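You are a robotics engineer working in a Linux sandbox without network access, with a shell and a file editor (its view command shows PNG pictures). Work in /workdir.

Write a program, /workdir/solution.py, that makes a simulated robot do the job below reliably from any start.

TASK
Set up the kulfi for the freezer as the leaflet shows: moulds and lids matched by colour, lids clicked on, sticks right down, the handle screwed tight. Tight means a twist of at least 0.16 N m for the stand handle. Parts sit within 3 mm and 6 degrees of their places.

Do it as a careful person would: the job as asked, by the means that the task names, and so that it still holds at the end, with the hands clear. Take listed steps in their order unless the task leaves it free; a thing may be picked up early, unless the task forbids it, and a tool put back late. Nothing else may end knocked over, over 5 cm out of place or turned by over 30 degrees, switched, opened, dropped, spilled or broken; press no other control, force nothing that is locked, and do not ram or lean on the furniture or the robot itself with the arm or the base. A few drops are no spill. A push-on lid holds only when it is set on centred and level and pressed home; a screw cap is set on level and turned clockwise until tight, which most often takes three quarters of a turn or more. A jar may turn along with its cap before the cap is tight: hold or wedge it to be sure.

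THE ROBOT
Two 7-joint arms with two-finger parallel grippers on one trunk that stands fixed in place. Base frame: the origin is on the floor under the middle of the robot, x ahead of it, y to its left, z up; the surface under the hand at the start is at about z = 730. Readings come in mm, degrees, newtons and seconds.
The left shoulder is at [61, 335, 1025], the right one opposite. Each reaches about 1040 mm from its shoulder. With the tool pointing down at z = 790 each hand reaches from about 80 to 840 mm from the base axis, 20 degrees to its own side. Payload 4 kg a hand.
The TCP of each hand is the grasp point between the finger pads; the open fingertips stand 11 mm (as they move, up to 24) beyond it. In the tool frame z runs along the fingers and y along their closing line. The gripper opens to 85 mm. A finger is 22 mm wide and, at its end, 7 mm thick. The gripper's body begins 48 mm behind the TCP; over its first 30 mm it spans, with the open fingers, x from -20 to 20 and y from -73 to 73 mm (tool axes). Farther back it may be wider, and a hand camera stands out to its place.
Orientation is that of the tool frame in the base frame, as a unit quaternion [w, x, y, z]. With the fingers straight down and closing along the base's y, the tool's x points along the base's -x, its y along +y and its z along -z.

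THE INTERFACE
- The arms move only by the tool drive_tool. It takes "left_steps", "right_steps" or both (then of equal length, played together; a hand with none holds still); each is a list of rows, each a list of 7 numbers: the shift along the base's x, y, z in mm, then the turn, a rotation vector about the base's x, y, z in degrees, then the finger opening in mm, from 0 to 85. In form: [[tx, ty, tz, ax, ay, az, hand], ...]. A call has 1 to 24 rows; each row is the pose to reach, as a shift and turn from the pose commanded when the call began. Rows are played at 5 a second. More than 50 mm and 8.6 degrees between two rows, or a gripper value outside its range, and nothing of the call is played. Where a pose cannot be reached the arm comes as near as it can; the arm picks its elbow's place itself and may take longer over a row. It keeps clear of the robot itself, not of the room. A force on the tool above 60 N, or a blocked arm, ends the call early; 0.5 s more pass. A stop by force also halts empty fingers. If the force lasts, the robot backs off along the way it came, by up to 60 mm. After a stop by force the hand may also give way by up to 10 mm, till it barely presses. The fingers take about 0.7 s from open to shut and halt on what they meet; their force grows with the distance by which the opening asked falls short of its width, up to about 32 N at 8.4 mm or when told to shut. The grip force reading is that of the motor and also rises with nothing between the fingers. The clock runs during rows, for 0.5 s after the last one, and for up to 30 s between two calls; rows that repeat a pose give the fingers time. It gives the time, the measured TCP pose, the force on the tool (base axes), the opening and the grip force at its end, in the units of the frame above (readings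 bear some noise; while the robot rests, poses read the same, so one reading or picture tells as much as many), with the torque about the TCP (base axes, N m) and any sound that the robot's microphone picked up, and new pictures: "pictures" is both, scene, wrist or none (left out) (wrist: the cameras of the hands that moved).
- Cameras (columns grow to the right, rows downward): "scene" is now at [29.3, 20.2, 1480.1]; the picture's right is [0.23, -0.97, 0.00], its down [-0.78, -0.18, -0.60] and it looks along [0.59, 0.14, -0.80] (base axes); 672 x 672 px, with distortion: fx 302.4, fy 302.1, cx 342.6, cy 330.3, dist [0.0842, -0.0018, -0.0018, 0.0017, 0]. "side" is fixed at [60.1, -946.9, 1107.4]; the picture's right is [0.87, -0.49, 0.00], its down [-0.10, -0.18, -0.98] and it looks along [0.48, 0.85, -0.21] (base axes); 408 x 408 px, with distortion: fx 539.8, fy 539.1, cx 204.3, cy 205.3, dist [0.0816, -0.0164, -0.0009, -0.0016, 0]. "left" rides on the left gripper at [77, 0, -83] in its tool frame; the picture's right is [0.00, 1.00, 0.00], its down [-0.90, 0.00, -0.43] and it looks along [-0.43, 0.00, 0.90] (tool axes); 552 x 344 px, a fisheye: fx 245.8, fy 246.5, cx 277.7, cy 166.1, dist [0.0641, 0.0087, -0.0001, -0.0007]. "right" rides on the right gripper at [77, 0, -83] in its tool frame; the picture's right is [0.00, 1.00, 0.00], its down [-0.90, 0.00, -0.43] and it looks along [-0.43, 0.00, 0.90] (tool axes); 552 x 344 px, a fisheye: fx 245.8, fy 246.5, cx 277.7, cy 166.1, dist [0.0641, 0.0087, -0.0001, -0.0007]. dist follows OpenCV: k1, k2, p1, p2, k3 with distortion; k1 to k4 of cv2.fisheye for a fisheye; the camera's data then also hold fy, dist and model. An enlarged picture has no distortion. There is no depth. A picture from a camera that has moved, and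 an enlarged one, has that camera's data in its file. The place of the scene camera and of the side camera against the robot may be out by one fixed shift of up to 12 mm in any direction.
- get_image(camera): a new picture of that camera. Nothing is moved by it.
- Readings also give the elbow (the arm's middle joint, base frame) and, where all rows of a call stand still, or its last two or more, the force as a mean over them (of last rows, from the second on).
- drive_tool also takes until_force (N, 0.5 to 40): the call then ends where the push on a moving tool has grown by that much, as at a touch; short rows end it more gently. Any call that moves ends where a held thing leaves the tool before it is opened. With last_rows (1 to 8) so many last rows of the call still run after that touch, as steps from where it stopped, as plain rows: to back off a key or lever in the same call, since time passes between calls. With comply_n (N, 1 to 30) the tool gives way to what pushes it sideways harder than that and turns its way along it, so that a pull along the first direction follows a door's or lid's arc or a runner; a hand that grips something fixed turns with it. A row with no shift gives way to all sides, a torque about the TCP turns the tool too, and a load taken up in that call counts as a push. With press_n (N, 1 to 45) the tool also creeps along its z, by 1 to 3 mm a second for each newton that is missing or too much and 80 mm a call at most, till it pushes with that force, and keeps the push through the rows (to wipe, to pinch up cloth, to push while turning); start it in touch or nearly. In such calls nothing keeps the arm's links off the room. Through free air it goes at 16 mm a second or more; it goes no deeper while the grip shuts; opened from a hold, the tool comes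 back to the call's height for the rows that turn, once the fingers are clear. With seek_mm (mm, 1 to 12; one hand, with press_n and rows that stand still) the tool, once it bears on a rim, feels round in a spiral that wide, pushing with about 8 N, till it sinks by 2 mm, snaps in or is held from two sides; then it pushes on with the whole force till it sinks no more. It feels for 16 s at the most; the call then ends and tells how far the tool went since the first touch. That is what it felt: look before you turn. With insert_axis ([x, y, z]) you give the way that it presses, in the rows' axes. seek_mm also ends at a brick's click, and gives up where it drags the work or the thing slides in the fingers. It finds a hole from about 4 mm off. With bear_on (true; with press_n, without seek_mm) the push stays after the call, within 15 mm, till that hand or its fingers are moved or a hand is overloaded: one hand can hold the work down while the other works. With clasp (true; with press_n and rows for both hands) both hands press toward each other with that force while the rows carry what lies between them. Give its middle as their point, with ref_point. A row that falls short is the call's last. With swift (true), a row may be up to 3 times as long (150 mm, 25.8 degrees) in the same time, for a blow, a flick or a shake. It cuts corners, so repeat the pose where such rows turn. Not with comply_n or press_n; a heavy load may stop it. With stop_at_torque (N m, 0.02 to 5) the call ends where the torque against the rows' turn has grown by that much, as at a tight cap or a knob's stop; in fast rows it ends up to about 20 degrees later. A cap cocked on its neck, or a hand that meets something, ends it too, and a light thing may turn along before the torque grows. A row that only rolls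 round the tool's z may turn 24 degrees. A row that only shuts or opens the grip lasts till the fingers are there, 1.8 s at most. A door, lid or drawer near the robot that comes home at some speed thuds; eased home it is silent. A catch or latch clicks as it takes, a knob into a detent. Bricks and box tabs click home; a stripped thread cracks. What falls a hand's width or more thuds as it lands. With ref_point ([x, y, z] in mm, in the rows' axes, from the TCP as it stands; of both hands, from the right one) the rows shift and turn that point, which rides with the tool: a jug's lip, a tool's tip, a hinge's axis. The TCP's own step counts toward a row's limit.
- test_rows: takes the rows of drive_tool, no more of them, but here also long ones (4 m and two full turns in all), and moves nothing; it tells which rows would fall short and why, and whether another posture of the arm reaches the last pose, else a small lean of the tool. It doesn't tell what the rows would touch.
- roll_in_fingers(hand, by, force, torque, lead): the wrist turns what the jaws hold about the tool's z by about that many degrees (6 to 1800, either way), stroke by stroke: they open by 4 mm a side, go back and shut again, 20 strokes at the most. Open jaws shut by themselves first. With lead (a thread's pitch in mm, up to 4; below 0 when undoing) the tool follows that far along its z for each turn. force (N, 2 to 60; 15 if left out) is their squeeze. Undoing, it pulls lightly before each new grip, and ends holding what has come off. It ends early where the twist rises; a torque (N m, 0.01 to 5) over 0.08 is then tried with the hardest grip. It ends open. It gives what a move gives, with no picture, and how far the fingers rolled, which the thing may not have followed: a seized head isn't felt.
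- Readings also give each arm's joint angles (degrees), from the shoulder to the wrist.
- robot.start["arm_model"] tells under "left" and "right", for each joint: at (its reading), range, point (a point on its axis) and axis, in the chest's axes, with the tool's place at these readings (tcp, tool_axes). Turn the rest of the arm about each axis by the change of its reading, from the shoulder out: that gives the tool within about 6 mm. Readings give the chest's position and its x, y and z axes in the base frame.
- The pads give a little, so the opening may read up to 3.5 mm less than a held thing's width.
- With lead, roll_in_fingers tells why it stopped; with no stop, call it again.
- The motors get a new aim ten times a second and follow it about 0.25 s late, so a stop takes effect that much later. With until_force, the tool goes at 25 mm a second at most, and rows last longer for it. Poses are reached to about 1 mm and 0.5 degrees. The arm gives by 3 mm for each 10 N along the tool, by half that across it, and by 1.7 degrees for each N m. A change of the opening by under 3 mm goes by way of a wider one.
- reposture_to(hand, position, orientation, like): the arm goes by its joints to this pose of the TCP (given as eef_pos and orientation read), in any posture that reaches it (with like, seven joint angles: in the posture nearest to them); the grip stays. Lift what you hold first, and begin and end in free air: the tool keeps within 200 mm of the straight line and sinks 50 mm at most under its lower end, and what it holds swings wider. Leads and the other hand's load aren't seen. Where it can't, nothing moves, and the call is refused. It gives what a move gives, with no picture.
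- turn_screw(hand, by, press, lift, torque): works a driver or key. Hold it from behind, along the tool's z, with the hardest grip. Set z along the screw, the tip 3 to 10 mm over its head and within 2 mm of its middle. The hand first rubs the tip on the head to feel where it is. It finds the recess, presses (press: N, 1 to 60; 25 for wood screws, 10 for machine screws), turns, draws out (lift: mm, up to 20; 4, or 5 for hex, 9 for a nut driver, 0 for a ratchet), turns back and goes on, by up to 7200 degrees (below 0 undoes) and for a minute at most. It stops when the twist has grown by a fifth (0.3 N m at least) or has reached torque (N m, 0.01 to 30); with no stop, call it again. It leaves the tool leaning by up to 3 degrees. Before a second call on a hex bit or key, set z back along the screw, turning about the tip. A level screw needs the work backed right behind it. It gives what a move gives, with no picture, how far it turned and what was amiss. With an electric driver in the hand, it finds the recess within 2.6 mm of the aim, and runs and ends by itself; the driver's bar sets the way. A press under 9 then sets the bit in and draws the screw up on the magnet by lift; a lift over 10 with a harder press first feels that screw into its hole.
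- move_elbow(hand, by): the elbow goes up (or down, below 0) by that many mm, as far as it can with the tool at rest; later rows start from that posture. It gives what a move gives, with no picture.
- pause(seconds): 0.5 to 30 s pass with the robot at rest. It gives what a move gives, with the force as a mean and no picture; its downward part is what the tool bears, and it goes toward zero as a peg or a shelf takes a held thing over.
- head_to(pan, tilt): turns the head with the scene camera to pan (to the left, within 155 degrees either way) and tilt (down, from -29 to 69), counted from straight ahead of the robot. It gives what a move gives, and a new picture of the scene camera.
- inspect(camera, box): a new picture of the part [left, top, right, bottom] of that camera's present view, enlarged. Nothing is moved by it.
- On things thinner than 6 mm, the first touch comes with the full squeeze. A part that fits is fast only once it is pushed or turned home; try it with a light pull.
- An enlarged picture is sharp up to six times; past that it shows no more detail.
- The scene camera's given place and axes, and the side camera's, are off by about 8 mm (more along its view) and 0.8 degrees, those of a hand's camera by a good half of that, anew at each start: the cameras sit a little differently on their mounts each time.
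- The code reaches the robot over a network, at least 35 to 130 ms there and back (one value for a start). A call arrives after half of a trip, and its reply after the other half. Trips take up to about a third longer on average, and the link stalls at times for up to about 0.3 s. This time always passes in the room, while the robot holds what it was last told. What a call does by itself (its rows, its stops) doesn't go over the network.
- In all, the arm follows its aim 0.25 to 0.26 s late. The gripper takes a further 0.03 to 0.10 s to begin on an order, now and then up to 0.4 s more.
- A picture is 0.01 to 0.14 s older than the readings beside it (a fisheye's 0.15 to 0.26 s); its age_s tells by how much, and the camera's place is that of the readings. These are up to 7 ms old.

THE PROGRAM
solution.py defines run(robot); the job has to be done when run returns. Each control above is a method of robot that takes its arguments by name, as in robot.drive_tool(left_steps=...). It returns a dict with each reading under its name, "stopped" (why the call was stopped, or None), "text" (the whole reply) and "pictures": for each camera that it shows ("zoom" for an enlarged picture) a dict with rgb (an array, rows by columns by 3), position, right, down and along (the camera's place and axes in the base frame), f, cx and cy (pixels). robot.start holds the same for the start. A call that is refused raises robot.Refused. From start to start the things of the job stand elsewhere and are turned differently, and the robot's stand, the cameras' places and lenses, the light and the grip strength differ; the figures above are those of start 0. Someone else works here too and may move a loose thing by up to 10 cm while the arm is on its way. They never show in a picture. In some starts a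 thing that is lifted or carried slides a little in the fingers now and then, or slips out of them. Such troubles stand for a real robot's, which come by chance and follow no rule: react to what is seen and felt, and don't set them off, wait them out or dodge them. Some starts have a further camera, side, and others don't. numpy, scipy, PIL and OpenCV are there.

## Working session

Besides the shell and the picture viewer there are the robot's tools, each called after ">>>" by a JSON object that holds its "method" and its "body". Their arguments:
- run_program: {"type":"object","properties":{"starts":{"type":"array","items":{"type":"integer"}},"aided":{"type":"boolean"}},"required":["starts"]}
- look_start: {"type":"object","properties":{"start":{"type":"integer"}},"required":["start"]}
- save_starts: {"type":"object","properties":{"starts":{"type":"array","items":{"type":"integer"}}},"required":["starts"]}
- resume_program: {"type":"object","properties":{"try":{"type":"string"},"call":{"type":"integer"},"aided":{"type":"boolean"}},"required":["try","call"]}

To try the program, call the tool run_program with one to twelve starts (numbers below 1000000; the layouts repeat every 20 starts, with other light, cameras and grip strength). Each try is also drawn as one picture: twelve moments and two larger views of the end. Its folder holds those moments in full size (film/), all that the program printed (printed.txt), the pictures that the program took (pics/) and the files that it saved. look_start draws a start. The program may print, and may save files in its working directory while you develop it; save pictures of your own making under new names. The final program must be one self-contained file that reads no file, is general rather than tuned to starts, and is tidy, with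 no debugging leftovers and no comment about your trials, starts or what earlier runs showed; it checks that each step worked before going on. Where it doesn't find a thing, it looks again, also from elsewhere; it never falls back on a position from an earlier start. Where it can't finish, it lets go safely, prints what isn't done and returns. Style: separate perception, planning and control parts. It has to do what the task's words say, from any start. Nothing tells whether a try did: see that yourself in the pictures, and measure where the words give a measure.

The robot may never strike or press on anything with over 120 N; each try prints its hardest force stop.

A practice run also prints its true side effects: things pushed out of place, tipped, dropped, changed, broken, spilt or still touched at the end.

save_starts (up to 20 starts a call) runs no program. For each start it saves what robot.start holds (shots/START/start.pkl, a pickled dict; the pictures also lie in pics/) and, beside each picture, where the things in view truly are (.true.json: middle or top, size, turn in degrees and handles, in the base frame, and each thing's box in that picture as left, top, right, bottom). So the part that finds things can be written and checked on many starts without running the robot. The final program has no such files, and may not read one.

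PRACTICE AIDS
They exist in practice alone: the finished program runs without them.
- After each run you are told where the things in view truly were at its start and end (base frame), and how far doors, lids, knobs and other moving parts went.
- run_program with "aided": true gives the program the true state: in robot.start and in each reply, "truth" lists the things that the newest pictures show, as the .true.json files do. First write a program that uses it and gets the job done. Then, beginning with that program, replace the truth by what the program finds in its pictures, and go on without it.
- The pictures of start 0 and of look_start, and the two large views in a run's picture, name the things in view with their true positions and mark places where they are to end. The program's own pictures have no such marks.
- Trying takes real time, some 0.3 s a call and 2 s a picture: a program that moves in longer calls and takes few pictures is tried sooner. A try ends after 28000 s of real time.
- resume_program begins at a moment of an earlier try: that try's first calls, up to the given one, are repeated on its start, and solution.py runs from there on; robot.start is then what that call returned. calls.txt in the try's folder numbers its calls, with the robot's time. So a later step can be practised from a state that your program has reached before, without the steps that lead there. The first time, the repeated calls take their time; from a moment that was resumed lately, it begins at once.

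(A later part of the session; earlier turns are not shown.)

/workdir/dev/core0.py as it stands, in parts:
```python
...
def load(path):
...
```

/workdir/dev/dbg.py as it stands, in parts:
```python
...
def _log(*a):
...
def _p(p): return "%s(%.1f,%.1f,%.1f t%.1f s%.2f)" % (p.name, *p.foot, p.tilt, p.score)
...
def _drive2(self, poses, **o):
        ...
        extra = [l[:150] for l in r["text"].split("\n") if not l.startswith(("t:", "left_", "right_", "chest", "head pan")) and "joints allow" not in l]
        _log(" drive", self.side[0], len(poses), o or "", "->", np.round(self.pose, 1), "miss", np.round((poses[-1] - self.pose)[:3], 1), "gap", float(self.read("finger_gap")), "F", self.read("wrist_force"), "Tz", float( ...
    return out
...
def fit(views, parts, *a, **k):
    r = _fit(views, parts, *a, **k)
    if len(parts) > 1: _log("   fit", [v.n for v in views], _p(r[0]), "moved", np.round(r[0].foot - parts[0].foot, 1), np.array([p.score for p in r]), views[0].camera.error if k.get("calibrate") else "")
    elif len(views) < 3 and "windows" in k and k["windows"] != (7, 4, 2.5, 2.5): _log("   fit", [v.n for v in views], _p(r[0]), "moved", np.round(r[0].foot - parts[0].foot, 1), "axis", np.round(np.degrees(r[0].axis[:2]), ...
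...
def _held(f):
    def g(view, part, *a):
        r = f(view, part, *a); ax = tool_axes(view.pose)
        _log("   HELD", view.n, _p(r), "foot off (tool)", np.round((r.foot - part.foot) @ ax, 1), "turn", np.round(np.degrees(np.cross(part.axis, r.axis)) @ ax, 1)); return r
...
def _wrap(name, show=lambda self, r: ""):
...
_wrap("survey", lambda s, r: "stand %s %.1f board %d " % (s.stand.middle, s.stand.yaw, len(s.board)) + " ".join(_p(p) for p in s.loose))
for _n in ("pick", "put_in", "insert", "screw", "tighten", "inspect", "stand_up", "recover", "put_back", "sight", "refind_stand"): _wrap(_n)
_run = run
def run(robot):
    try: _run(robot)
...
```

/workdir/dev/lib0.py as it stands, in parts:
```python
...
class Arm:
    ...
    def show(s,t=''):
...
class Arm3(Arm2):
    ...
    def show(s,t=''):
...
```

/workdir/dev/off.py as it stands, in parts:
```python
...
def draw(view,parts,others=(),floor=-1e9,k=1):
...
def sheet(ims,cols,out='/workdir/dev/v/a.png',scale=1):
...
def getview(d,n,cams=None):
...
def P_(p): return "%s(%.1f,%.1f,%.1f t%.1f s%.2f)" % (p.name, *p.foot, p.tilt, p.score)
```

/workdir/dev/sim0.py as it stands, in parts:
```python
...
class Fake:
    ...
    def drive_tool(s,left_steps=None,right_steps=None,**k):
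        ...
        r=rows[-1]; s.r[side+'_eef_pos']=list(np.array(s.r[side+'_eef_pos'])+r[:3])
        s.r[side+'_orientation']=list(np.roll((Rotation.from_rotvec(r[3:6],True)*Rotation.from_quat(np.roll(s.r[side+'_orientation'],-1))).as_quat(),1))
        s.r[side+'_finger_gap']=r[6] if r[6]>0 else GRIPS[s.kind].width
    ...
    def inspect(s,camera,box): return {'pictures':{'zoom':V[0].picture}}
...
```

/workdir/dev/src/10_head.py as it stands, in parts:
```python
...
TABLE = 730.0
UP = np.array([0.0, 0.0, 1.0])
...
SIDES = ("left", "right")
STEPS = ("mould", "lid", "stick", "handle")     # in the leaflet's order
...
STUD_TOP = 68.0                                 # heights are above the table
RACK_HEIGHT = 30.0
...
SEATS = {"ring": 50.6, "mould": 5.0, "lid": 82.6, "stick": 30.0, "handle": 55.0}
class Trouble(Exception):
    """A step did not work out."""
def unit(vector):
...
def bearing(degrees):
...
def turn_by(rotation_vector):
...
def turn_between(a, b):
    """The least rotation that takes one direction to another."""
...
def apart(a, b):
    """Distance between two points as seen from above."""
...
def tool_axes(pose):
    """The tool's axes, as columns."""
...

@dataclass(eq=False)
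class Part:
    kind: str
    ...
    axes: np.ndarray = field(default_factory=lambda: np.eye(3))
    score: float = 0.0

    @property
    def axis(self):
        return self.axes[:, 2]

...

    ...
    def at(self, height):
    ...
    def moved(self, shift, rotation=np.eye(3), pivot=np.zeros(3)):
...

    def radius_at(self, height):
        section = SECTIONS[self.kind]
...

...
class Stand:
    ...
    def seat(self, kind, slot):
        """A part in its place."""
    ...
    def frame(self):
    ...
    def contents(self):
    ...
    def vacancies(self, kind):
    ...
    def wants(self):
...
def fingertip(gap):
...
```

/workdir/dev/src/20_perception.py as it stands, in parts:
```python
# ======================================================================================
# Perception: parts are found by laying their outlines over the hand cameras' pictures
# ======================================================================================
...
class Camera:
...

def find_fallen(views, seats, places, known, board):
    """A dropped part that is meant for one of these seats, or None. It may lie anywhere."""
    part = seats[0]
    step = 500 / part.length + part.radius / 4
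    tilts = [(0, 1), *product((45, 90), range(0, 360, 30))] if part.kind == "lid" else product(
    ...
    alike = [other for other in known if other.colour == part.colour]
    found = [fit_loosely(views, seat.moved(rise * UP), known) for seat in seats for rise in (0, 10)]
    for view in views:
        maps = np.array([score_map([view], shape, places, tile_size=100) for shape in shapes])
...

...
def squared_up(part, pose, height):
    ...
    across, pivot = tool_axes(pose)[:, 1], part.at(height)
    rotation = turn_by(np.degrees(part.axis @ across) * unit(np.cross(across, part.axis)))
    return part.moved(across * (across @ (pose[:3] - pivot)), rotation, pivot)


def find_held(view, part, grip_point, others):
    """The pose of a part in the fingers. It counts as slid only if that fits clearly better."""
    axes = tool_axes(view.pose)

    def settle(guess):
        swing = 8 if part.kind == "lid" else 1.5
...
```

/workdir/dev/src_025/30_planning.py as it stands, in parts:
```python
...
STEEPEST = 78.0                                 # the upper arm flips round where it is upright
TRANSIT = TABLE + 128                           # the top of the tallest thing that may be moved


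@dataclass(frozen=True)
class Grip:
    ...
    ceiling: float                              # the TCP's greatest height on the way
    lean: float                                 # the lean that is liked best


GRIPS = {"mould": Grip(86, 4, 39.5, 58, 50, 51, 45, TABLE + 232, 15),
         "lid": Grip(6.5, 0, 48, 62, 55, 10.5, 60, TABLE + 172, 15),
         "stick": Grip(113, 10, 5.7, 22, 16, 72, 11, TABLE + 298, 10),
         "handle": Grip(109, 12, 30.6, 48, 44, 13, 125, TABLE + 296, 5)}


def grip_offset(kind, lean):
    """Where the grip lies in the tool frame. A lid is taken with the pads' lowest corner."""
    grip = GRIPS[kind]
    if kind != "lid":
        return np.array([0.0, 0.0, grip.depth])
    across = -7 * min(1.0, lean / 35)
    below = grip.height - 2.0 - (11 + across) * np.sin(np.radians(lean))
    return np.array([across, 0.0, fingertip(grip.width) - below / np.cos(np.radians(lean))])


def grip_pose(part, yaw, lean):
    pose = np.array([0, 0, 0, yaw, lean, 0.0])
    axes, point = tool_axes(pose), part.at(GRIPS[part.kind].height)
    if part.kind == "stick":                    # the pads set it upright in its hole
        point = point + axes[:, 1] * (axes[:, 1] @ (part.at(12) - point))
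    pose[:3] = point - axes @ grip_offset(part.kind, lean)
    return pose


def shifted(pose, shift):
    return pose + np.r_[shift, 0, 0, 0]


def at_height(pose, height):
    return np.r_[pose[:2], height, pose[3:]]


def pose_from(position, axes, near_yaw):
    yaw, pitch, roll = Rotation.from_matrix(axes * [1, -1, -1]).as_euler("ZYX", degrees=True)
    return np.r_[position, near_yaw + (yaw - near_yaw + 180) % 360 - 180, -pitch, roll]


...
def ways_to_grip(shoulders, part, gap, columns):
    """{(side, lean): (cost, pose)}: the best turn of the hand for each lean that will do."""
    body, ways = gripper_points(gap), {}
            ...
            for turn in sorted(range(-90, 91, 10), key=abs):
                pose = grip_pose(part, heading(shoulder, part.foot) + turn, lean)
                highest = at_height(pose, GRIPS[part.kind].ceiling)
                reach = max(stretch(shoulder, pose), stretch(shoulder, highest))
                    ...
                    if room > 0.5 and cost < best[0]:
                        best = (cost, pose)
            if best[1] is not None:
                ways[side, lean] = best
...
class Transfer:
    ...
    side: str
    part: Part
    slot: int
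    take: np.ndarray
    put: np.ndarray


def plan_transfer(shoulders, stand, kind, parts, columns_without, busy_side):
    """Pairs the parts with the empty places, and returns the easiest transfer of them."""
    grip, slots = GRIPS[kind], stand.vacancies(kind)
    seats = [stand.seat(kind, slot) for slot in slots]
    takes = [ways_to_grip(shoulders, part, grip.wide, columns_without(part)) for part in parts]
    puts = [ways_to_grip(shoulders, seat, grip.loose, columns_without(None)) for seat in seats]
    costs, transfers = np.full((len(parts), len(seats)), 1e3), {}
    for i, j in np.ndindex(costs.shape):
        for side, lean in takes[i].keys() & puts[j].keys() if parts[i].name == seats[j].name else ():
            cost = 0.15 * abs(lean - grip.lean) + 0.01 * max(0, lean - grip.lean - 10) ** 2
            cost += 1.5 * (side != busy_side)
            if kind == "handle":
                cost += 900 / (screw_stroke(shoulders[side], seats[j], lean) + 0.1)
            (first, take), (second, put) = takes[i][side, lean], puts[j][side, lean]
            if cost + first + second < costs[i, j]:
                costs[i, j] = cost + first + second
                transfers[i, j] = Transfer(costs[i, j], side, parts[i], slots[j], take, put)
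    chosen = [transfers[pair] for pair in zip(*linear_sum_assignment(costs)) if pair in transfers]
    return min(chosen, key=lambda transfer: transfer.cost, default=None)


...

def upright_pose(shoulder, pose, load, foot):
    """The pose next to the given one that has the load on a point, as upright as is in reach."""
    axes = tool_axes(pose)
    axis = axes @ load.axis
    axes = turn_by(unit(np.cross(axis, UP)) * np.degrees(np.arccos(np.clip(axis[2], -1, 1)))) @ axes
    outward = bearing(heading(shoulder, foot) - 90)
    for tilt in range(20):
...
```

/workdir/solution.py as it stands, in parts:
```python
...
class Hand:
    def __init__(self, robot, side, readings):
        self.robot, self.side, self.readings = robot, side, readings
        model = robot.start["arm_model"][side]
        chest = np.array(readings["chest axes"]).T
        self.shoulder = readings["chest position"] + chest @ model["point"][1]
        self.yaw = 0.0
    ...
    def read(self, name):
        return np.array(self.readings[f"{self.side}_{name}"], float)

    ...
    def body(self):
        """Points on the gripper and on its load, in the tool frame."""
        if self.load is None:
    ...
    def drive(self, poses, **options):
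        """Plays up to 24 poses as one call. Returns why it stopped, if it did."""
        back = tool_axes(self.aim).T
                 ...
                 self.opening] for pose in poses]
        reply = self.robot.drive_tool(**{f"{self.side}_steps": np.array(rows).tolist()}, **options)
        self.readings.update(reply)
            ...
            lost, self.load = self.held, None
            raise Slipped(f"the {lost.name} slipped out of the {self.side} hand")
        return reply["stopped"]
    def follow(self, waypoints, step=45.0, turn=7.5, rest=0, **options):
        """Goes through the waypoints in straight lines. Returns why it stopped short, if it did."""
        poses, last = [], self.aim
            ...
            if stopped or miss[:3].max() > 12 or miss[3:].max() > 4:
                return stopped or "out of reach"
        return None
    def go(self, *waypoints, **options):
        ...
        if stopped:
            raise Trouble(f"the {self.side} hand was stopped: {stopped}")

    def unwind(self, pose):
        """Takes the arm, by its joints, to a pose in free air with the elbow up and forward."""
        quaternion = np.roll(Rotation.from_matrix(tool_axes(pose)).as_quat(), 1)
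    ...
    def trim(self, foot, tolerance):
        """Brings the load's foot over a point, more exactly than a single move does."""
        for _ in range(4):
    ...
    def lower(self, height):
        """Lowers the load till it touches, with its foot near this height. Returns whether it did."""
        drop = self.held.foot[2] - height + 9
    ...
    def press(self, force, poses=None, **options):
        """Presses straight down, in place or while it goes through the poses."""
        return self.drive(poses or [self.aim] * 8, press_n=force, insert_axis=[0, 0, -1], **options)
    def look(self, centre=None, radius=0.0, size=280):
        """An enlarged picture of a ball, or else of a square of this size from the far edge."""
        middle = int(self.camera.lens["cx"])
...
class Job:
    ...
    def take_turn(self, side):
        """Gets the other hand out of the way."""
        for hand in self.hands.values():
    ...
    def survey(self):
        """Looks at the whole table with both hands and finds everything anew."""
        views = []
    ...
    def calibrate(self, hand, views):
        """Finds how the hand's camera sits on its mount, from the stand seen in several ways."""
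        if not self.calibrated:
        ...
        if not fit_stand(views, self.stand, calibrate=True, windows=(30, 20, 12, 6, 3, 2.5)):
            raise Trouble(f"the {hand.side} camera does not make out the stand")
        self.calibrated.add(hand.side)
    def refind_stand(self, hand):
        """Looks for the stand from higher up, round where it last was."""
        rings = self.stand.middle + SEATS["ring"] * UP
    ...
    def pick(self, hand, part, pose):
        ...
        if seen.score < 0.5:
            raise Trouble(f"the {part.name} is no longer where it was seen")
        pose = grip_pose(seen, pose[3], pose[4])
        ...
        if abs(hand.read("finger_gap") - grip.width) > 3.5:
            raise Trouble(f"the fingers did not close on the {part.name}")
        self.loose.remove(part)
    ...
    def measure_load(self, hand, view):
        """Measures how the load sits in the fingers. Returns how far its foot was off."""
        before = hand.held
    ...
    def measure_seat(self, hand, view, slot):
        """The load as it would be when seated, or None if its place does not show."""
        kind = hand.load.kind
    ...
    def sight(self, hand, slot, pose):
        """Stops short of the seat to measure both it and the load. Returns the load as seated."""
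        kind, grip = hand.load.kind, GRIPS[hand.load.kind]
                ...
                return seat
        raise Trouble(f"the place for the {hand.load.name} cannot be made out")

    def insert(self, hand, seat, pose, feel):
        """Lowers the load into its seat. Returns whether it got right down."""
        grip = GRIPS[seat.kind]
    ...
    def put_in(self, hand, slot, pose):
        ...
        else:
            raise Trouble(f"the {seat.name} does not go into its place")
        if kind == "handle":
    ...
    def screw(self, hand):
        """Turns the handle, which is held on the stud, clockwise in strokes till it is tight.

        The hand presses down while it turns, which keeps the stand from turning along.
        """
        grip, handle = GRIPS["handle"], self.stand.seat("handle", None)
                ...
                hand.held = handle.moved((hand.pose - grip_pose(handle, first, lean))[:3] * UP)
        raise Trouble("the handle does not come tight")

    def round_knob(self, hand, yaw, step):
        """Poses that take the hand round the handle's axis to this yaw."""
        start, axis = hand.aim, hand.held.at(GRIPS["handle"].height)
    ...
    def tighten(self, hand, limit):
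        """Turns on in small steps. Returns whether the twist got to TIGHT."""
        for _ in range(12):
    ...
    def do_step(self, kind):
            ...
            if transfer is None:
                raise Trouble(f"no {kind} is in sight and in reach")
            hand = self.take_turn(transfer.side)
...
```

```bash
cd /workdir/dev; cat > t10.py <<'E'
exec(open('off.py').read())
run='025_start31'
vs=[getview(run,n) for n in range(18,24)]
nx=getview(run,24)
stand,loose,board=nx.stand,nx.loose,nx.k['job']['board']
print([P_(p) for p in loose if p.kind=='mould'], stand.slots)
known=[*stand.frame(),*stand.contents(),*loose]
missing=Counter(p.name for p in stand.wants())-Counter(p.name for p in loose)
print(missing)
for name in missing:
    seats=[p for p in stand.wants() if p.name==name]
    t=time.time()
    p=find_fallen(vs,seats,SEARCH_AREA,known,board)
    print(name,p and (P_(p),p.middle,p.axis),time.time()-t)
    if p: sheet([draw(v,[p],known) for v in vs[:2]],2)
E
python3 t10.py
```

```text
['green mould(530.4,368.2,733.7 t0.0 s0.81)', 'orange mould(528.2,290.3,735.1 t0.0 s0.81)', 'pink mould(533.4,445.9,734.4 t0.0 s0.81)'] [['mould'], ['mould'], [], [], [], []]
Counter({'pink mould': 1})
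pink mould ('pink mould(711.2,427.5,742.3 t78.9 s0.90)', array([707.12, 384.46, 750.78]), array([-0.09, -0.98,  0.19])) 15.958949565887451
```

View /workdir/dev/v/a.png

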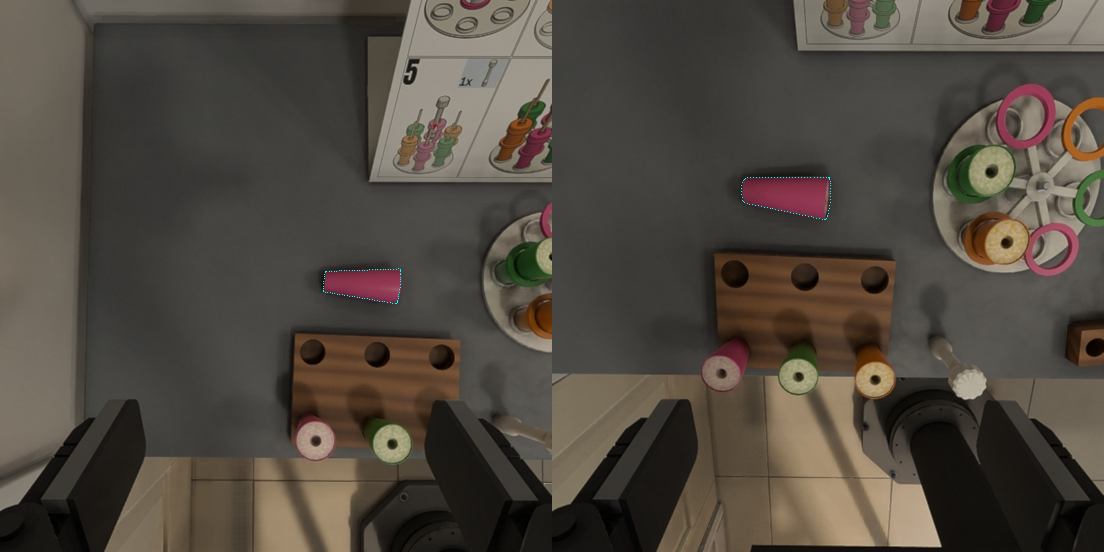

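```bash
cd /workdir/runs/025_start31; grep -n "TRUTH" log.txt | grep "pink mould" | cut -c1-400; tail -5 calls.txt; sed -n 55,62p calls.txt | cut -c1-200
```

```text
2:   0.0    TRUTH call 1 stand(715,136,764 y-99 t0) green mould(761,325,774 y-143 t0) stick(551,-15,798 y-84 t2) orange mould(529,289,779 y-92 t0) stick(554,-51,798 y-84 t2) pink mould(534,445,779 y-92 t0) stick(558,-87,798 y-84 t2) green mould(531,367,779 y-92 t0) stick(562,-123,798 y-84 t2) orange mould(619,286,779 y-92 t0) stick(566,-158,798 y-84 t2) pink mould(710,419,774 y122 t0) stick(570,-1
98: 158.6    TRUTH call 58 pink mould(709,419,810 y122 t1)
103: 160.6    TRUTH call 59 pink mould(708,383,747 y150 t85)
162: 250.7    TRUTH call 92 pink mould(535,446,815 y-92 t1)
167: 252.5    TRUTH call 93 pink mould(730,169,903 y-119 t1)
174: 256.6    TRUTH call 95 pink mould(773,158,850 y-119 t1)
176: 259.3    TRUTH call 96 pink mould(773,158,833 y-119 t0)
178: 260.5    TRUTH call 97 pink mould(775,158,779 y-119 t0)
138 370.7 s inspect
139 373.3 s drive_tool
140 373.4 s inspect
141 376.4 s drive_tool
142 376.5 s inspect
55 154.3 s inspect
56 157.1 s drive_tool
57 158.6 s drive_tool
58 160.6 s drive_tool
59 162.5 s drive_tool
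60 163.5 s drive_tool
61 164.4 s drive_tool
62 167.4 s drive_tool
```

```bash
cd /workdir/dev; ls /workdir/shots | tr '\n' ' '; cat > t11.py <<'E'
exec(open('off.py').read())
sh={'left':np.array([61,335,1025.]),'right':np.array([61,-335,1025.])}
for s in range(20):
    T=json.load(open(glob.glob(f'/workdir/shots/{s}/pics/*scene*.true.json')[0]))
    T=T['things'] if isinstance(T,dict) else T
    st=[t for t in T if 'stand' in t['name']][0]
    c=np.array(st.get('centre',st.get('middle')))
    line=f"{s:2d} stand {c[:2].round()} "
    for kind in STEPS:
        k=STEPS.index(kind); bad=0; mx=0
        for slot in (range(6) if kind!='handle' else [None]):
            S=Stand(np.r_[c[:2],TABLE],st['yaw'],[list(STEPS[:min(3,k+(j!=slot))]) for j in range(6)])
            cols=columns_of([*S.frame(),*S.contents()])
            w=ways_to_grip({'right':sh['right']},S.seat(kind,slot),GRIPS[kind].loose,cols)
            if not w: bad+=1
            else: mx=max(mx,min(l for _,l in w))
        line+=f"{kind} bad {bad} lean {mx}; "
    def rng(n):
        P=np.array([t.get('centre',t.get('middle')) for t in T if n in t['name'] and 'stand' not in t['name']])
        return f"{n} x{P[:,0].min():.0f}-{P[:,0].max():.0f} y{P[:,1].min():.0f}..{P[:,1].max():.0f}" if len(P) else ''
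    print(line,rng('mould'),rng('stick'),rng('lid'))
E
python3 t11.py
```

```text
0 1 10 11 12 13 14 15 16 17 18 19 2 3 4 5 6 7 8 9  0 stand [721. 145.] mould bad 0 lean 35; lid bad 0 lean 35; stick bad 0 lean 40; handle bad 0 lean 30;  mould x522-794 y-167..582 stick x542-560 y-198..-19 lid x646-776 y-167..-11
 1 stand [690. 253.] mould bad 0 lean 50; lid bad 0 lean 40; stick bad 0 lean 50; handle bad 0 lean 35;  mould x517-753 y-91..577 stick x551-552 y-80..100 lid x672-741 y-91..101
 2 stand [694.  95.] mould bad 0 lean 30; lid bad 0 lean 25; stick bad 0 lean 30; handle bad 0 lean 20;  mould x530-782 y-248..484 stick x544-555 y-248..-69 lid x633-782 y-248..-63
 3 stand [690.  40.] mould bad 0 lean 20; lid bad 0 lean 20; stick bad 0 lean 25; handle bad 0 lean 15;  mould x546-752 y-295..430 stick x546-560 y-300..-121 lid x681-752 y-295..-114
 4 stand [732. 189.] mould bad 0 lean 45; lid bad 0 lean 40; stick bad 0 lean 50; handle bad 0 lean 35;  mould x583-781 y-147..640 stick x585-610 y-160..18 lid x688-781 y-147..28
 5 stand [697.  81.] mould bad 0 lean 25; lid bad 0 lean 25; stick bad 0 lean 30; handle bad 0 lean 20;  mould x549-763 y-226..498 stick x543-546 y-219..-39 lid x650-763 y-226..-65
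 6 stand [695. 133.] mould bad 0 lean 30; lid bad 0 lean 30; stick bad 0 lean 35; handle bad 0 lean 25;  mould x548-766 y-194..559 stick x559-559 y-177..3 lid x639-747 y-194..-21
 7 stand [690.  90.] mould bad 0 lean 25; lid bad 0 lean 25; stick bad 0 lean 30; handle bad 0 lean 20;  mould x551-746 y-239..486 stick x537-550 y-255..-75 lid x623-746 y-239..-63
 8 stand [722. 255.] mould bad 1 lean 45; lid bad 0 lean 50; stick bad 1 lean 50; handle bad 0 lean 40;  mould x560-755 y-98..627 stick x538-558 y-102..77 lid x647-743 y-98..77
 9 stand [690. 240.] mould bad 0 lean 45; lid bad 0 lean 40; stick bad 0 lean 45; handle bad 0 lean 35;  mould x554-757 y-93..623 stick x576-585 y-109..71 lid x654-757 y-93..78
10 stand [720. 148.] mould bad 0 lean 35; lid bad 0 lean 35; stick bad 0 lean 40; handle bad 0 lean 30;  mould x511-759 y-234..531 stick x558-585 y-211..-33 lid x666-747 y-234..-10
11 stand [715. 136.] mould bad 0 lean 35; lid bad 0 lean 30; stick bad 0 lean 40; handle bad 0 lean 25;  mould x529-774 y-185..445 stick x551-570 y-194..-15 lid x659-774 y-185..-18
12 stand [690. 140.] mould bad 0 lean 30; lid bad 0 lean 30; stick bad 0 lean 35; handle bad 0 lean 25;  mould x522-752 y-182..485 stick x556-556 y-186..-6 lid x643-726 y-182..-22
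13 stand [690. 140.] mould bad 0 lean 30; lid bad 0 lean 30; stick bad 0 lean 35; handle bad 0 lean 25;  mould x560-748 y-191..589 stick x537-553 y-202..-22 lid x622-748 y-191..-20
14 stand [749. 154.] mould bad 0 lean 50; lid bad 0 lean 40; stick bad 0 lean 45; handle bad 0 lean 35;  mould x603-787 y-177..520 stick x593-602 y-194..-14 lid x724-787 y-177..8
15 stand [746. 193.] mould bad 0 lean 50; lid bad 0 lean 45; stick bad 0 lean 50; handle bad 0 lean 35;  mould x584-822 y-141..601 stick x615-617 y-156..24 lid x688-822 y-141..33
16 stand [605. 244.] mould bad 0 lean 35; lid bad 0 lean 30; stick bad 0 lean 35; handle bad 0 lean 25;  mould x537-757 y-74..635 stick x540-546 y-110..69 lid x641-757 y-74..92
17 stand [690. 140.] mould bad 0 lean 30; lid bad 0 lean 30; stick bad 0 lean 35; handle bad 0 lean 25;  mould x549-754 y-182..538 stick x540-548 y-199..-19 lid x631-741 y-182..3
18 stand [715. 207.] mould bad 0 lean 45; lid bad 0 lean 40; stick bad 0 lean 45; handle bad 0 lean 35;  mould x546-778 y-129..572 stick x544-553 y-156..24 lid x617-778 y-129..32
19 stand [690. 240.] mould bad 0 lean 45; lid bad 0 lean 40; stick bad 0 lean 45; handle bad 0 lean 35;  mould x512-789 y-65..622 stick x572-582 y-111..68 lid x668-736 y-65..105
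```

```bash
cd /workdir/dev; cat sub.py; cat > e1.py <<'E'
from sub import sub
sub('src/10_head.py',[
('''    score: float = 0.0

    @property
    def axis(self):''','''    score: float = 0.0
    stray: bool = False                         # it has moved, and was seen only from afar

    @property
    def axis(self):'''),
('''@dataclass(eq=False)
class Part:''','''def turn_apart(a, b):
    """The angle between the attitudes of two poses."""
    return float(np.degrees(Rotation.from_matrix(tool_axes(a).T @ tool_axes(b)).magnitude()))


@dataclass(eq=False)
class Part:'''),
('''    def radius_at(self, height):''','''    def reversed(self):
        """The part turned end over end."""
        return self.moved(0, turn_by(180 * self.axes[:, 0]), self.middle)

    def radius_at(self, height):'''),
])
sub('src/20_perception.py',[
('''def find_fallen(views, seats, places, known, board):
    """A dropped part that is meant for one of these seats, or None. It may lie anywhere."""
    part = seats[0]
''','''def find_fallen(views, likely, places, known, board):
    """A dropped part, or None. It may be in one of the likely poses, or lie anywhere."""
    part = likely[0]
'''),
('''    found = [fit_loosely(views, seat.moved(rise * UP), known) for seat in seats for rise in (0, 10)]
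''','''    found = [fit_loosely(views, guess, known) for guess in likely]
'''),
('''    rotation = turn_by(np.degrees(part.axis @ across) * unit(np.cross(across, part.axis)))
''','''    rotation = turn_between(part.axis, part.axis - across * (across @ part.axis))
'''),
('''def find_held(view, part, grip_point, others):
    """The pose of a part in the fingers. It counts as slid only if that fits clearly better."""
    axes = tool_axes(view.pose)

    def settle''','''def find_held(view, part, grip_point, axes, others):
    """The pose of a part in a tool with these axes. It counts as slid if that fits clearly better."""

    def settle'''),
])
sub('src/30_planning.py',[
('''TRANSIT = TABLE + 128                           # the top of the tallest thing that may be moved
''','''TRANSIT = TABLE + 128                           # the top of the tallest thing that may be moved
FALLEN = 40.0                                   # a part that tilts more is not taken by its top
MEETING = np.array([600, 0, TABLE + 240])       # where a part changes hands
'''),
('''    lean: float                                 # the lean that is liked best


GRIPS = {"mould": Grip(86, 4, 39.5, 58, 50, 51, 45, TABLE + 232, 15),
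         "lid": Grip(6.5, 0, 48, 62, 55, 10.5, 60, TABLE + 172, 15),
         "stick": Grip(113, 10, 5.7, 22, 16, 72, 11, TABLE + 298, 10),
         "handle": Grip(109, 12, 30.6, 48, 44, 13, 125, TABLE + 296, 5)}
''','''    lean: float                                 # the lean that is liked best
    lower: tuple                                # heights of grips that leave its top free


GRIPS = {"mould": Grip(86, 4, 39.5, 58, 50, 51, 45, TABLE + 232, 15, (40, 30, 20)),
         "lid": Grip(6.5, 0, 48, 62, 55, 10.5, 60, TABLE + 172, 15, (5.5,)),
         "stick": Grip(113, 10, 5.7, 22, 16, 72, 11, TABLE + 298, 10, (55, 40, 70, 25)),
         "handle": Grip(109, 12, 30.6, 48, 44, 13, 125, TABLE + 296, 5, (60, 45, 75))}
'''),
('''def grip_pose(part, yaw, lean):
    pose = np.array([0, 0, 0, yaw, lean, 0.0])
    axes, point = tool_axes(pose), part.at(GRIPS[part.kind].height)
    if part.kind == "stick":                    # the pads set it upright in its hole
        point = point + axes[:, 1] * (axes[:, 1] @ (part.at(12) - point))
    pose[:3] = point - axes @ grip_offset(part.kind, lean)
    return pose
''','''def way_out(part):
    """The direction in which a part is come at and drawn out."""
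    return UP if part.kind in ("stick", "handle") and part.tilt < 10 else part.axis


def grip_pose(part, yaw, lean):
    """The pose that takes a part by its top. Yaw and lean count as if the part stood upright."""
    axes = turn_between(UP, way_out(part)) @ tool_axes([0, 0, 0, yaw, lean, 0])
    point = part.at(GRIPS[part.kind].height)
    if part.kind == "stick":                    # the pads set it upright in its hole
        point = point + axes[:, 1] * (axes[:, 1] @ (part.at(12) - point))
    return pose_from(point - axes @ grip_offset(part.kind, lean), axes, yaw)


def hover_pose(part, yaw, lean, distance):
    """The grip's pose, drawn back till the TCP is this far over the part's top."""
    pose, out = grip_pose(part, yaw, lean), way_out(part)
    return shifted(pose, ((part.at(part.length) - pose[:3]) @ out + distance) * out)
'''),
('''    """{(side, lean): (cost, pose)}: the best turn of the hand for each lean that will do."""''',
 '''    """{(side, lean): (cost, yaw)}: the best turn of the hand for each lean that will do."""'''),
('''                pose = grip_pose(part, heading(shoulder, part.foot) + turn, lean)
''','''                yaw = heading(shoulder, part.foot) + turn
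                pose = grip_pose(part, yaw, lean)
'''),
('''                        best = (cost, pose)
''','''                        best = (cost, yaw)
'''),
('''    part: Part
    slot: int
    take: np.ndarray
    put: np.ndarray


def plan_transfer(shoulders, stand, kind, parts, columns_without, busy_side):
    """Pairs the parts with the empty places, and returns the easiest transfer of them."""
    grip, slots = GRIPS[kind], stand.vacancies(kind)
    seats = [stand.seat(kind, slot) for slot in slots]
    takes = [ways_to_grip(shoulders, part, grip.wide, columns_without(part)) for part in parts]
    puts = [ways_to_grip(shoulders, seat, grip.loose, columns_without(None)) for seat in seats]
    costs, transfers = np.full((len(parts), len(seats)), 1e3), {}
    for i, j in np.ndindex(costs.shape):
        for side, lean in takes[i].keys() & puts[j].keys() if parts[i].name == seats[j].name else ():
            cost = 0.15 * abs(lean - grip.lean) + 0.01 * max(0, lean - grip.lean - 10) ** 2
            cost += 1.5 * (side != busy_side)
            if kind == "handle":
                cost += 900 / (screw_stroke(shoulders[side], seats[j], lean) + 0.1)
            (first, take), (second, put) = takes[i][side, lean], puts[j][side, lean]
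            if cost + first + second < costs[i, j]:
                costs[i, j] = cost + first + second
                transfers[i, j] = Transfer(costs[i, j], side, parts[i], slots[j], take, put)
    chosen = [transfers[pair] for pair in zip(*linear_sum_assignment(costs)) if pair in transfers]
    return min(chosen, key=lambda transfer: transfer.cost, default=None)
''','''    lean: float
    slot: int
    put: np.ndarray                             # the hand's pose with the part seated
    part: Part = None
    yaw: float = 0.0                            # of the hand as it takes the part


def ways_to_seat(shoulders, stand, kind, slot, columns):
    """The transfers into one seat, so far without a part."""
    grip, seat, ways = GRIPS[kind], stand.seat(kind, slot), []
    for (side, lean), (cost, yaw) in ways_to_grip(shoulders, seat, grip.loose, columns).items():
        cost += 0.15 * abs(lean - grip.lean) + 0.01 * max(0, lean - grip.lean - 10) ** 2
        if kind == "handle":
            cost += 900 / (screw_stroke(shoulders[side], seat, lean) + 0.1)
        ways.append(Transfer(cost, side, lean, slot, grip_pose(seat, yaw, lean)))
    return [way for way in ways if way.cost < 900]


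def plan_transfer(shoulders, stand, parts, columns_without, busy_side):
    """Pairs parts of one kind with the empty seats, and returns the easiest transfer of them."""
    kind = parts[0].kind
    slots = stand.vacancies(kind)
    takes = [ways_to_grip(shoulders, part, GRIPS[kind].wide, columns_without(part)) for part in parts]
    puts = [ways_to_seat(shoulders, stand, kind, slot, columns_without(*parts)) for slot in slots]
    costs, transfers = np.full((len(parts), len(slots)), 1e3), {}
    for i, j in np.ndindex(costs.shape):
        for put in puts[j] if parts[i].name == stand.seat(kind, slots[j]).name else ():
            cost, yaw = takes[i].get((put.side, put.lean), (np.inf, 0))
            cost += put.cost + 1.5 * (put.side != busy_side)
            if cost < costs[i, j]:
                costs[i, j] = cost
                transfers[i, j] = replace(put, cost=cost, part=parts[i], yaw=yaw)
    chosen = [transfers[pair] for pair in zip(*linear_sum_assignment(costs)) if pair in transfers]
    return min(chosen, key=lambda transfer: transfer.cost, default=None)


def in_tool(part, pose):
    return part.moved(-pose[:3], tool_axes(pose).T, pose[:3])


def meeting_pose(side, load):
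    """The pose in which a hand offers the top of its load to the other hand."""
    lean = np.degrees(np.arctan2(load.axis[0], -load.axis[2]))
    pose = np.array([0, 0, 0, np.sign(lean) * (90 if side == "right" else -90), np.clip(lean / 2, -75, 75), 0])
    return shifted(pose, MEETING - tool_axes(pose) @ load.at(GRIPS[load.kind].height))


def room_at_meeting(side, load, gap, lean):
    """How near the grippers come to each other as the load changes hands."""
    give = meeting_pose(side, load)
    take = grip_pose(load.moved(give[:3], tool_axes(give)), 0, lean)
    points = gripper_points(GRIPS[load.kind].wide) @ tool_axes(take).T + take[:3]
    points = ((points - give[:3]) @ tool_axes(give))[:, None]
    low, high = gripper_boxes(gap).transpose(1, 0, 2)
    return float(np.linalg.norm(np.maximum(0, np.maximum(low - points, points - high)), axis=2).min())


@dataclass
class PickUp:
    cost: float
    side: str
    part: Part
    height: float                               # of the grip, from the part's foot
    opening: float
    pose: np.ndarray


def ways_to_pick_up(side, shoulder, part):
    """Grips on a fallen part that leave its top free, whatever may be in their way."""
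    slim = part.kind == "stick"                 # the pads reach the table, and turn it into line
    fall, ahead = heading(part.foot, part.middle), heading(shoulder, part.middle)
    leans = [sign * lean for lean in (*range(60, 121, 10), *range(140, 180, 10)) for sign in (-1, 1)]
    ways = []
    for spin, lean, skew in product(range(0, 360, 10), leans, range(-45, 46, 15) if slim else [0]):
        axes = turn_by(skew * UP) @ turn_between(UP, part.axis) @ tool_axes([0, 0, 0, fall + spin, lean, 0])
        slope = np.radians(min(abs(abs(lean) - 90), 30))
        for index, height in enumerate(GRIPS[part.kind].lower if axes[2, 2] < -0.7 else ()):
            width = 2 * part.radius_at(height)
            opening = width + 15 + 25 * np.tan(np.radians(abs(skew)))
            under = 11 * abs(axes[2, 0]) + ((width if slim else opening) / 2 + 7.5) * abs(axes[2, 1])
            under += part.lowest + (0.3 if slim else 2.5) - part.at(height)[2]
            depth = max(11.0, fingertip(width) - under / axes[2, 2])
            bite = (fingertip(width) - depth) * np.cos(slope) + 11 * np.sin(slope)
            pose = pose_from(part.at(height) - depth * axes[:, 2], axes, ahead)
            reach = stretch(shoulder, shifted(pose, 70 * UP))
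            if bite > (2.2 if slim else 5) and reach < REACH and abs(pose[3] - ahead) < 150:
                cost = 0.5 * index + 0.05 * abs(skew) + 8 * (1 + axes[2, 2]) + 1.0 * (lean > 0)
                cost += 0.3 * max(0, 10 - bite) + 0.1 * max(0.0, reach - 690)
                if abs(lean) < 130 or height < 25:
                    ways.append(PickUp(cost, side, part, height, opening, pose))
    return ways


def plan_rescue(shoulders, stand, part, columns):
    """How one hand picks a fallen part up and the other seats it: (PickUp, Transfer), or None."""
    slots = [slot for slot in stand.vacancies(part.kind) if stand.seat(part.kind, slot).name == part.name]
    puts = [put for slot in slots for put in ways_to_seat(shoulders, stand, part.kind, slot, columns)]
    columns = columns[columns[:, 3] > part.lowest + 3]
    plans = []
    for side, shoulder in shoulders.items():
        put = min((put for put in puts if put.side != side), key=lambda put: put.cost, default=None)
        for twin in [part, part.reversed()][:2 if part.kind == "stick" else 1] if put else ():
            plans += [(way.cost + 0.3 * put.cost, way, put) for way in ways_to_pick_up(side, shoulder, twin)]
    best = (np.inf, None)
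    for cost, way, put in sorted(plans, key=lambda plan: plan[0]):
        if cost < best[0]:
            load = in_tool(squared_up(way.part, way.pose, way.height), way.pose)
            room = clearance(way.pose, gripper_points(way.opening), columns)
            between = room_at_meeting(way.side, load, 2 * part.radius_at(way.height), put.lean)
            cost += 0.1 * max(0.0, 10 - room) ** 2 + 0.05 * max(0.0, 20 - between) ** 2
            if room > 0.5 and between > 4 and cost < best[0]:
                best = (cost, (way, put))
    return best[1]
'''),
('''def upright_pose(shoulder, pose, load, foot):
    """The pose next to the given one that has the load on a point, as upright as is in reach."""
    axes = tool_axes(pose)
    axis = axes @ load.axis
    axes = turn_by(unit(np.cross(axis, UP)) * np.degrees(np.arccos(np.clip(axis[2], -1, 1)))) @ axes
''','''def placing_pose(shoulder, pose, load, foot, axis=UP):
    """The pose next to the given one that has the load on a point, along the axis if in reach."""
    axes = tool_axes(pose)
    axes = turn_between(axes @ load.axis, axis) @ axes
'''),
])
E
python3 e1.py
cat > src/40_control.py <<'E'
# ======================================================================================
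# Control: one hand
# ======================================================================================

GIVE = 0.6                                      # mm that the arm yields to a push of 1 N
EASY_POSTURE = [0, 25, 0, 85, 0, 70, 0]


class Hand:
    def __init__(self, robot, side, readings):
        self.robot, self.side, self.readings = robot, side, readings
        model = robot.start["arm_model"][side]
        chest = np.array(readings["chest axes"]).T
        self.shoulder = readings["chest position"] + chest @ model["point"][1]
        self.yaw = 0.0
        self.yaw = self.pose[3]
        middle_yaw = self.yaw - model["at"][6] * np.sign(model["axis"][6][2])
        self.yaw -= 360 * round(middle_yaw / 360)           # keeps the last joint off its ends
        self.aim = self.pose                                # the pose that the arm was last told
        self.camera = Camera(robot.start["pictures"][side], self.pose)
        self.opening = min(self.gap, 85.0)
        self.load = None                                    # the part held, in the tool frame
        self.load_gap = 0.0                                 # the gap at which it was taken
        self.source = None                                  # that part where it was, and the grip
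        self.parked = False
        self.heard_snap = False

    def read(self, name):
        return np.array(self.readings[f"{self.side}_{name}"], float)

    @property
    def pose(self):
        axes = Rotation.from_quat(np.roll(self.read("orientation"), -1)).as_matrix()
        return pose_from(self.read("eef_pos"), axes, self.yaw)

    @property
    def gap(self):
        return float(self.read("finger_gap"))

    @property
    def push(self):
        return float(self.read("wrist_force")[2])

    @property
    def wound_up(self):
        joints = self.read("joint angles")
        return joints[1] < 0 or np.abs(joints[::2]).max() > 160

    @property
    def held(self):
        pose = self.pose
        return self.load.moved(pose[:3], tool_axes(pose))

    @held.setter
    def held(self, part):
        self.load = in_tool(part, self.pose)

    def body(self):
        """Points on the gripper and on its load, in the tool frame."""
        if self.load is None:
            return gripper_points(self.opening)
        rims = [self.load.at(height) + self.load.radius * self.load.axes @ bearing(angle)
                for height in np.linspace(0, self.load.length, 6) for angle in range(0, 360, 30)]
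        return np.r_[gripper_points(self.load_gap), rims]

    def drive(self, poses, **options):
        """Plays up to 24 poses as one call. Returns why it stopped, if it did."""
        back = tool_axes(self.aim).T
        rows = [[*(pose - self.aim)[:3], *Rotation.from_matrix(tool_axes(pose) @ back).as_rotvec(True),
                 self.opening] for pose in poses]
        reply = self.robot.drive_tool(**{f"{self.side}_steps": np.array(rows).tolist()}, **options)
        self.readings.update(reply)
        self.parked = False
        self.heard_snap |= any(sound in str(reply.get("heard")) for sound in ("snap", "click"))
        self.yaw = min(poses, key=lambda pose: abs((pose[3] - self.pose[3] + 180) % 360 - 180))[3]
        miss = self.pose - poses[-1]
        if "press_n" in options:
            self.aim = np.r_[poses[-1][:2], self.pose[2] - GIVE * self.push, self.pose[3:]]
        elif reply["stopped"] or np.abs(miss).max() > 12:
            self.aim = self.pose
        else:
            self.aim = poses[-1] + 0.3 * miss * np.any(np.array(rows)[:, :6])
        if self.load is not None and self.gap < self.load_gap - 4:
            lost, self.load = self.load, None
            raise Trouble(f"the {lost.name} slipped out of the {self.side} hand")
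        return reply["stopped"]

    def follow(self, waypoints, step=45.0, turn=8.0, rest=0, **options):
        """Goes through the waypoints in straight lines. Returns why it stopped short, if it did."""
        poses, last = [], self.aim
        for pose in waypoints:
            change = np.abs(pose - last)
            length = max(np.linalg.norm(change[:3]) / step, np.hypot(change[3] + change[5], change[4]) / turn)
            if length > 0.02 or pose is waypoints[-1]:
                poses += list(np.linspace(last, pose, int(length) + 2)[1:])
                poses += [pose] * (rest if pose is waypoints[-1] else 1)
                last = pose
        for first in range(0, len(poses), 24):
            piece = poses[first:first + 24]
            stopped = self.drive(piece, **options)
            if stopped or np.abs(piece[-1] - self.pose)[:3].max() > 12 or turn_apart(piece[-1], self.pose) > 5:
                return stopped or "out of reach"
        return None

    def go(self, *waypoints, **options):
        stopped = self.follow(waypoints, **options)
        if stopped:
            raise Trouble(f"the {self.side} hand was stopped: {stopped}")

    def back_off(self, distance):
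        """Draws the hand back along its fingers."""
        self.follow([shifted(self.pose, -distance * tool_axes(self.pose)[:, 2])], step=20)

    def unwind(self, pose):
        """Takes the arm, by its joints, to a pose in free air with the elbow up and forward."""
        quaternion = np.roll(Rotation.from_matrix(tool_axes(pose)).as_quat(), 1)
        self.readings.update(self.robot.reposture_to(
            hand=self.side, position=pose[:3].tolist(), orientation=quaternion.tolist(), like=EASY_POSTURE))
        self.yaw = pose[3]
        self.aim = self.pose

    def trim(self, foot, tolerance):
        """Brings the load's foot over a point, more exactly than a single move does."""
        for _ in range(4):
            if apart(foot, self.held.foot) < tolerance:
                break
            self.drive([shifted(self.aim, 0.7 * (foot - self.held.foot))] * 2)

    def set_fingers(self, opening):
        self.opening = opening
        if opening > 0:
            self.load = None
        self.drive([self.aim])

    def close_on(self, part, height, width):
        """Shuts the fingers on a part, which is that wide at that height."""
        self.set_fingers(0)
        if abs(self.gap - width) > 3.5:
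            raise Trouble(f"the fingers did not close on the {part.name}")
        self.held = squared_up(part, self.pose, height)
        self.load_gap, self.source = self.gap, (self.held, self.pose)

    def lower(self, height):
        """Lowers the load till it touches, with its foot near this height. Returns whether it did."""
        drop = self.held.foot[2] - height + 9
        return bool(self.follow([shifted(self.aim, -drop * UP)], step=2.5 if drop < 30 else 4.5, until_force=4))

    def let_go(self):
        self.set_fingers(GRIPS[self.load.kind].loose)
        self.drive([shifted(self.pose, rise * UP) for rise in (10, 35)])
        self.aim = self.pose

    def press(self, force, poses=None, **options):
        """Presses straight down, in place or while it goes through the poses."""
        return self.drive(poses or [self.aim] * 8, press_n=force, insert_axis=[0, 0, -1], **options)

    def look(self, centre=None, radius=0.0, size=280):
        """An enlarged picture of a ball, or else of a square of this size from the far edge."""
        middle = int(self.camera.lens["cx"])
        box = [middle - size // 2, 0, middle + size // 2, size]
        if centre is not None:
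            box = self.camera.box_round(self.pose, centre, radius)
        picture = self.robot.inspect(camera=self.side, box=box)["pictures"]["zoom"]
        return View(picture, self.camera, self.pose, self.gap)


E
cat > src/50_job.py <<'E'
# ======================================================================================
# Control: the job
# ======================================================================================

SEARCH_AREA = grid(np.arange(450, 1060, 2.5), np.arange(-450, 780, 2.5))
STATIONS = {"left": [(600, 480, 1110, 0, 28, 0), (630, 330, 1090, 0, 8, 0), (600, 160, 1110, 0, 28, 0)],
            "right": [(630, -250, 1090, 0, 8, 0), (600, -160, 1110, 0, 28, 0), (620, -30, 1080, 0, 8, 0)]}
SIDESTEPS = [(0, 0, 0), (0, 0, 0), (-30, 70, 0), (-30, -70, 0), (-70, 0, -20)]      # to look again
PARKS = {"left": np.array([480, 430, 1060, 0, 0, 0.0]), "right": np.array([480, -430, 1060, 0, 0, 0.0])}
SETTLE = 3                                      # rows at rest before a picture
PATIENCE = 7                                    # mishaps in a row before the job is given up
PITCH = 1.25                                    # of the handle's thread
HOLD_DOWN = 9.0                                 # the push on the handle while it is turned
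TIGHT = 0.32                                    # N m, with a good margin over the 0.16 asked for


class Job:
    def __init__(self, robot):
        readings = dict(robot.start)
        self.failures = (Trouble, robot.Refused)
        self.hands = {side: Hand(robot, side, readings) for side in SIDES}
        self.shoulders = {side: hand.shoulder for side, hand in self.hands.items()}
        self.stand = Stand(TABLE * UP, 0.0)
        self.loose = []
        self.board = np.zeros((0, 4))
        self.calibrated = set()
        self.busy_side = SIDES[0]
        self.mishaps = 0                        # since a part was last put in

    # ---- getting about -----------------------------------------------------------------

    def scenery(self, *but):
        return [*self.stand.frame(), *self.stand.contents(), *(part for part in self.loose if part not in but)]

    def columns(self, *but):
        stud = (*self.stand.middle[:2], 14, TABLE + STUD_TOP)
        return np.r_[columns_of(self.scenery(*but)), [stud], self.board]

    def travel(self, hand, goal, floor=TRANSIT, **options):
        goal = np.array(goal, float)
        hand.go(*plan_way(hand.shoulder, hand.pose, goal, hand.body(), self.columns(), floor), **options)

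    def park(self, hand):
        if not hand.parked:
            self.travel(hand, PARKS[hand.side])
            hand.parked = True

    def take_turn(self, side):
        """Gets the other hand out of the way."""
        for hand in self.hands.values():
            if hand.side != side:
                self.park(hand)
        self.busy_side = side
        return self.hands[side]

    # ---- looking round -----------------------------------------------------------------

    def survey(self):
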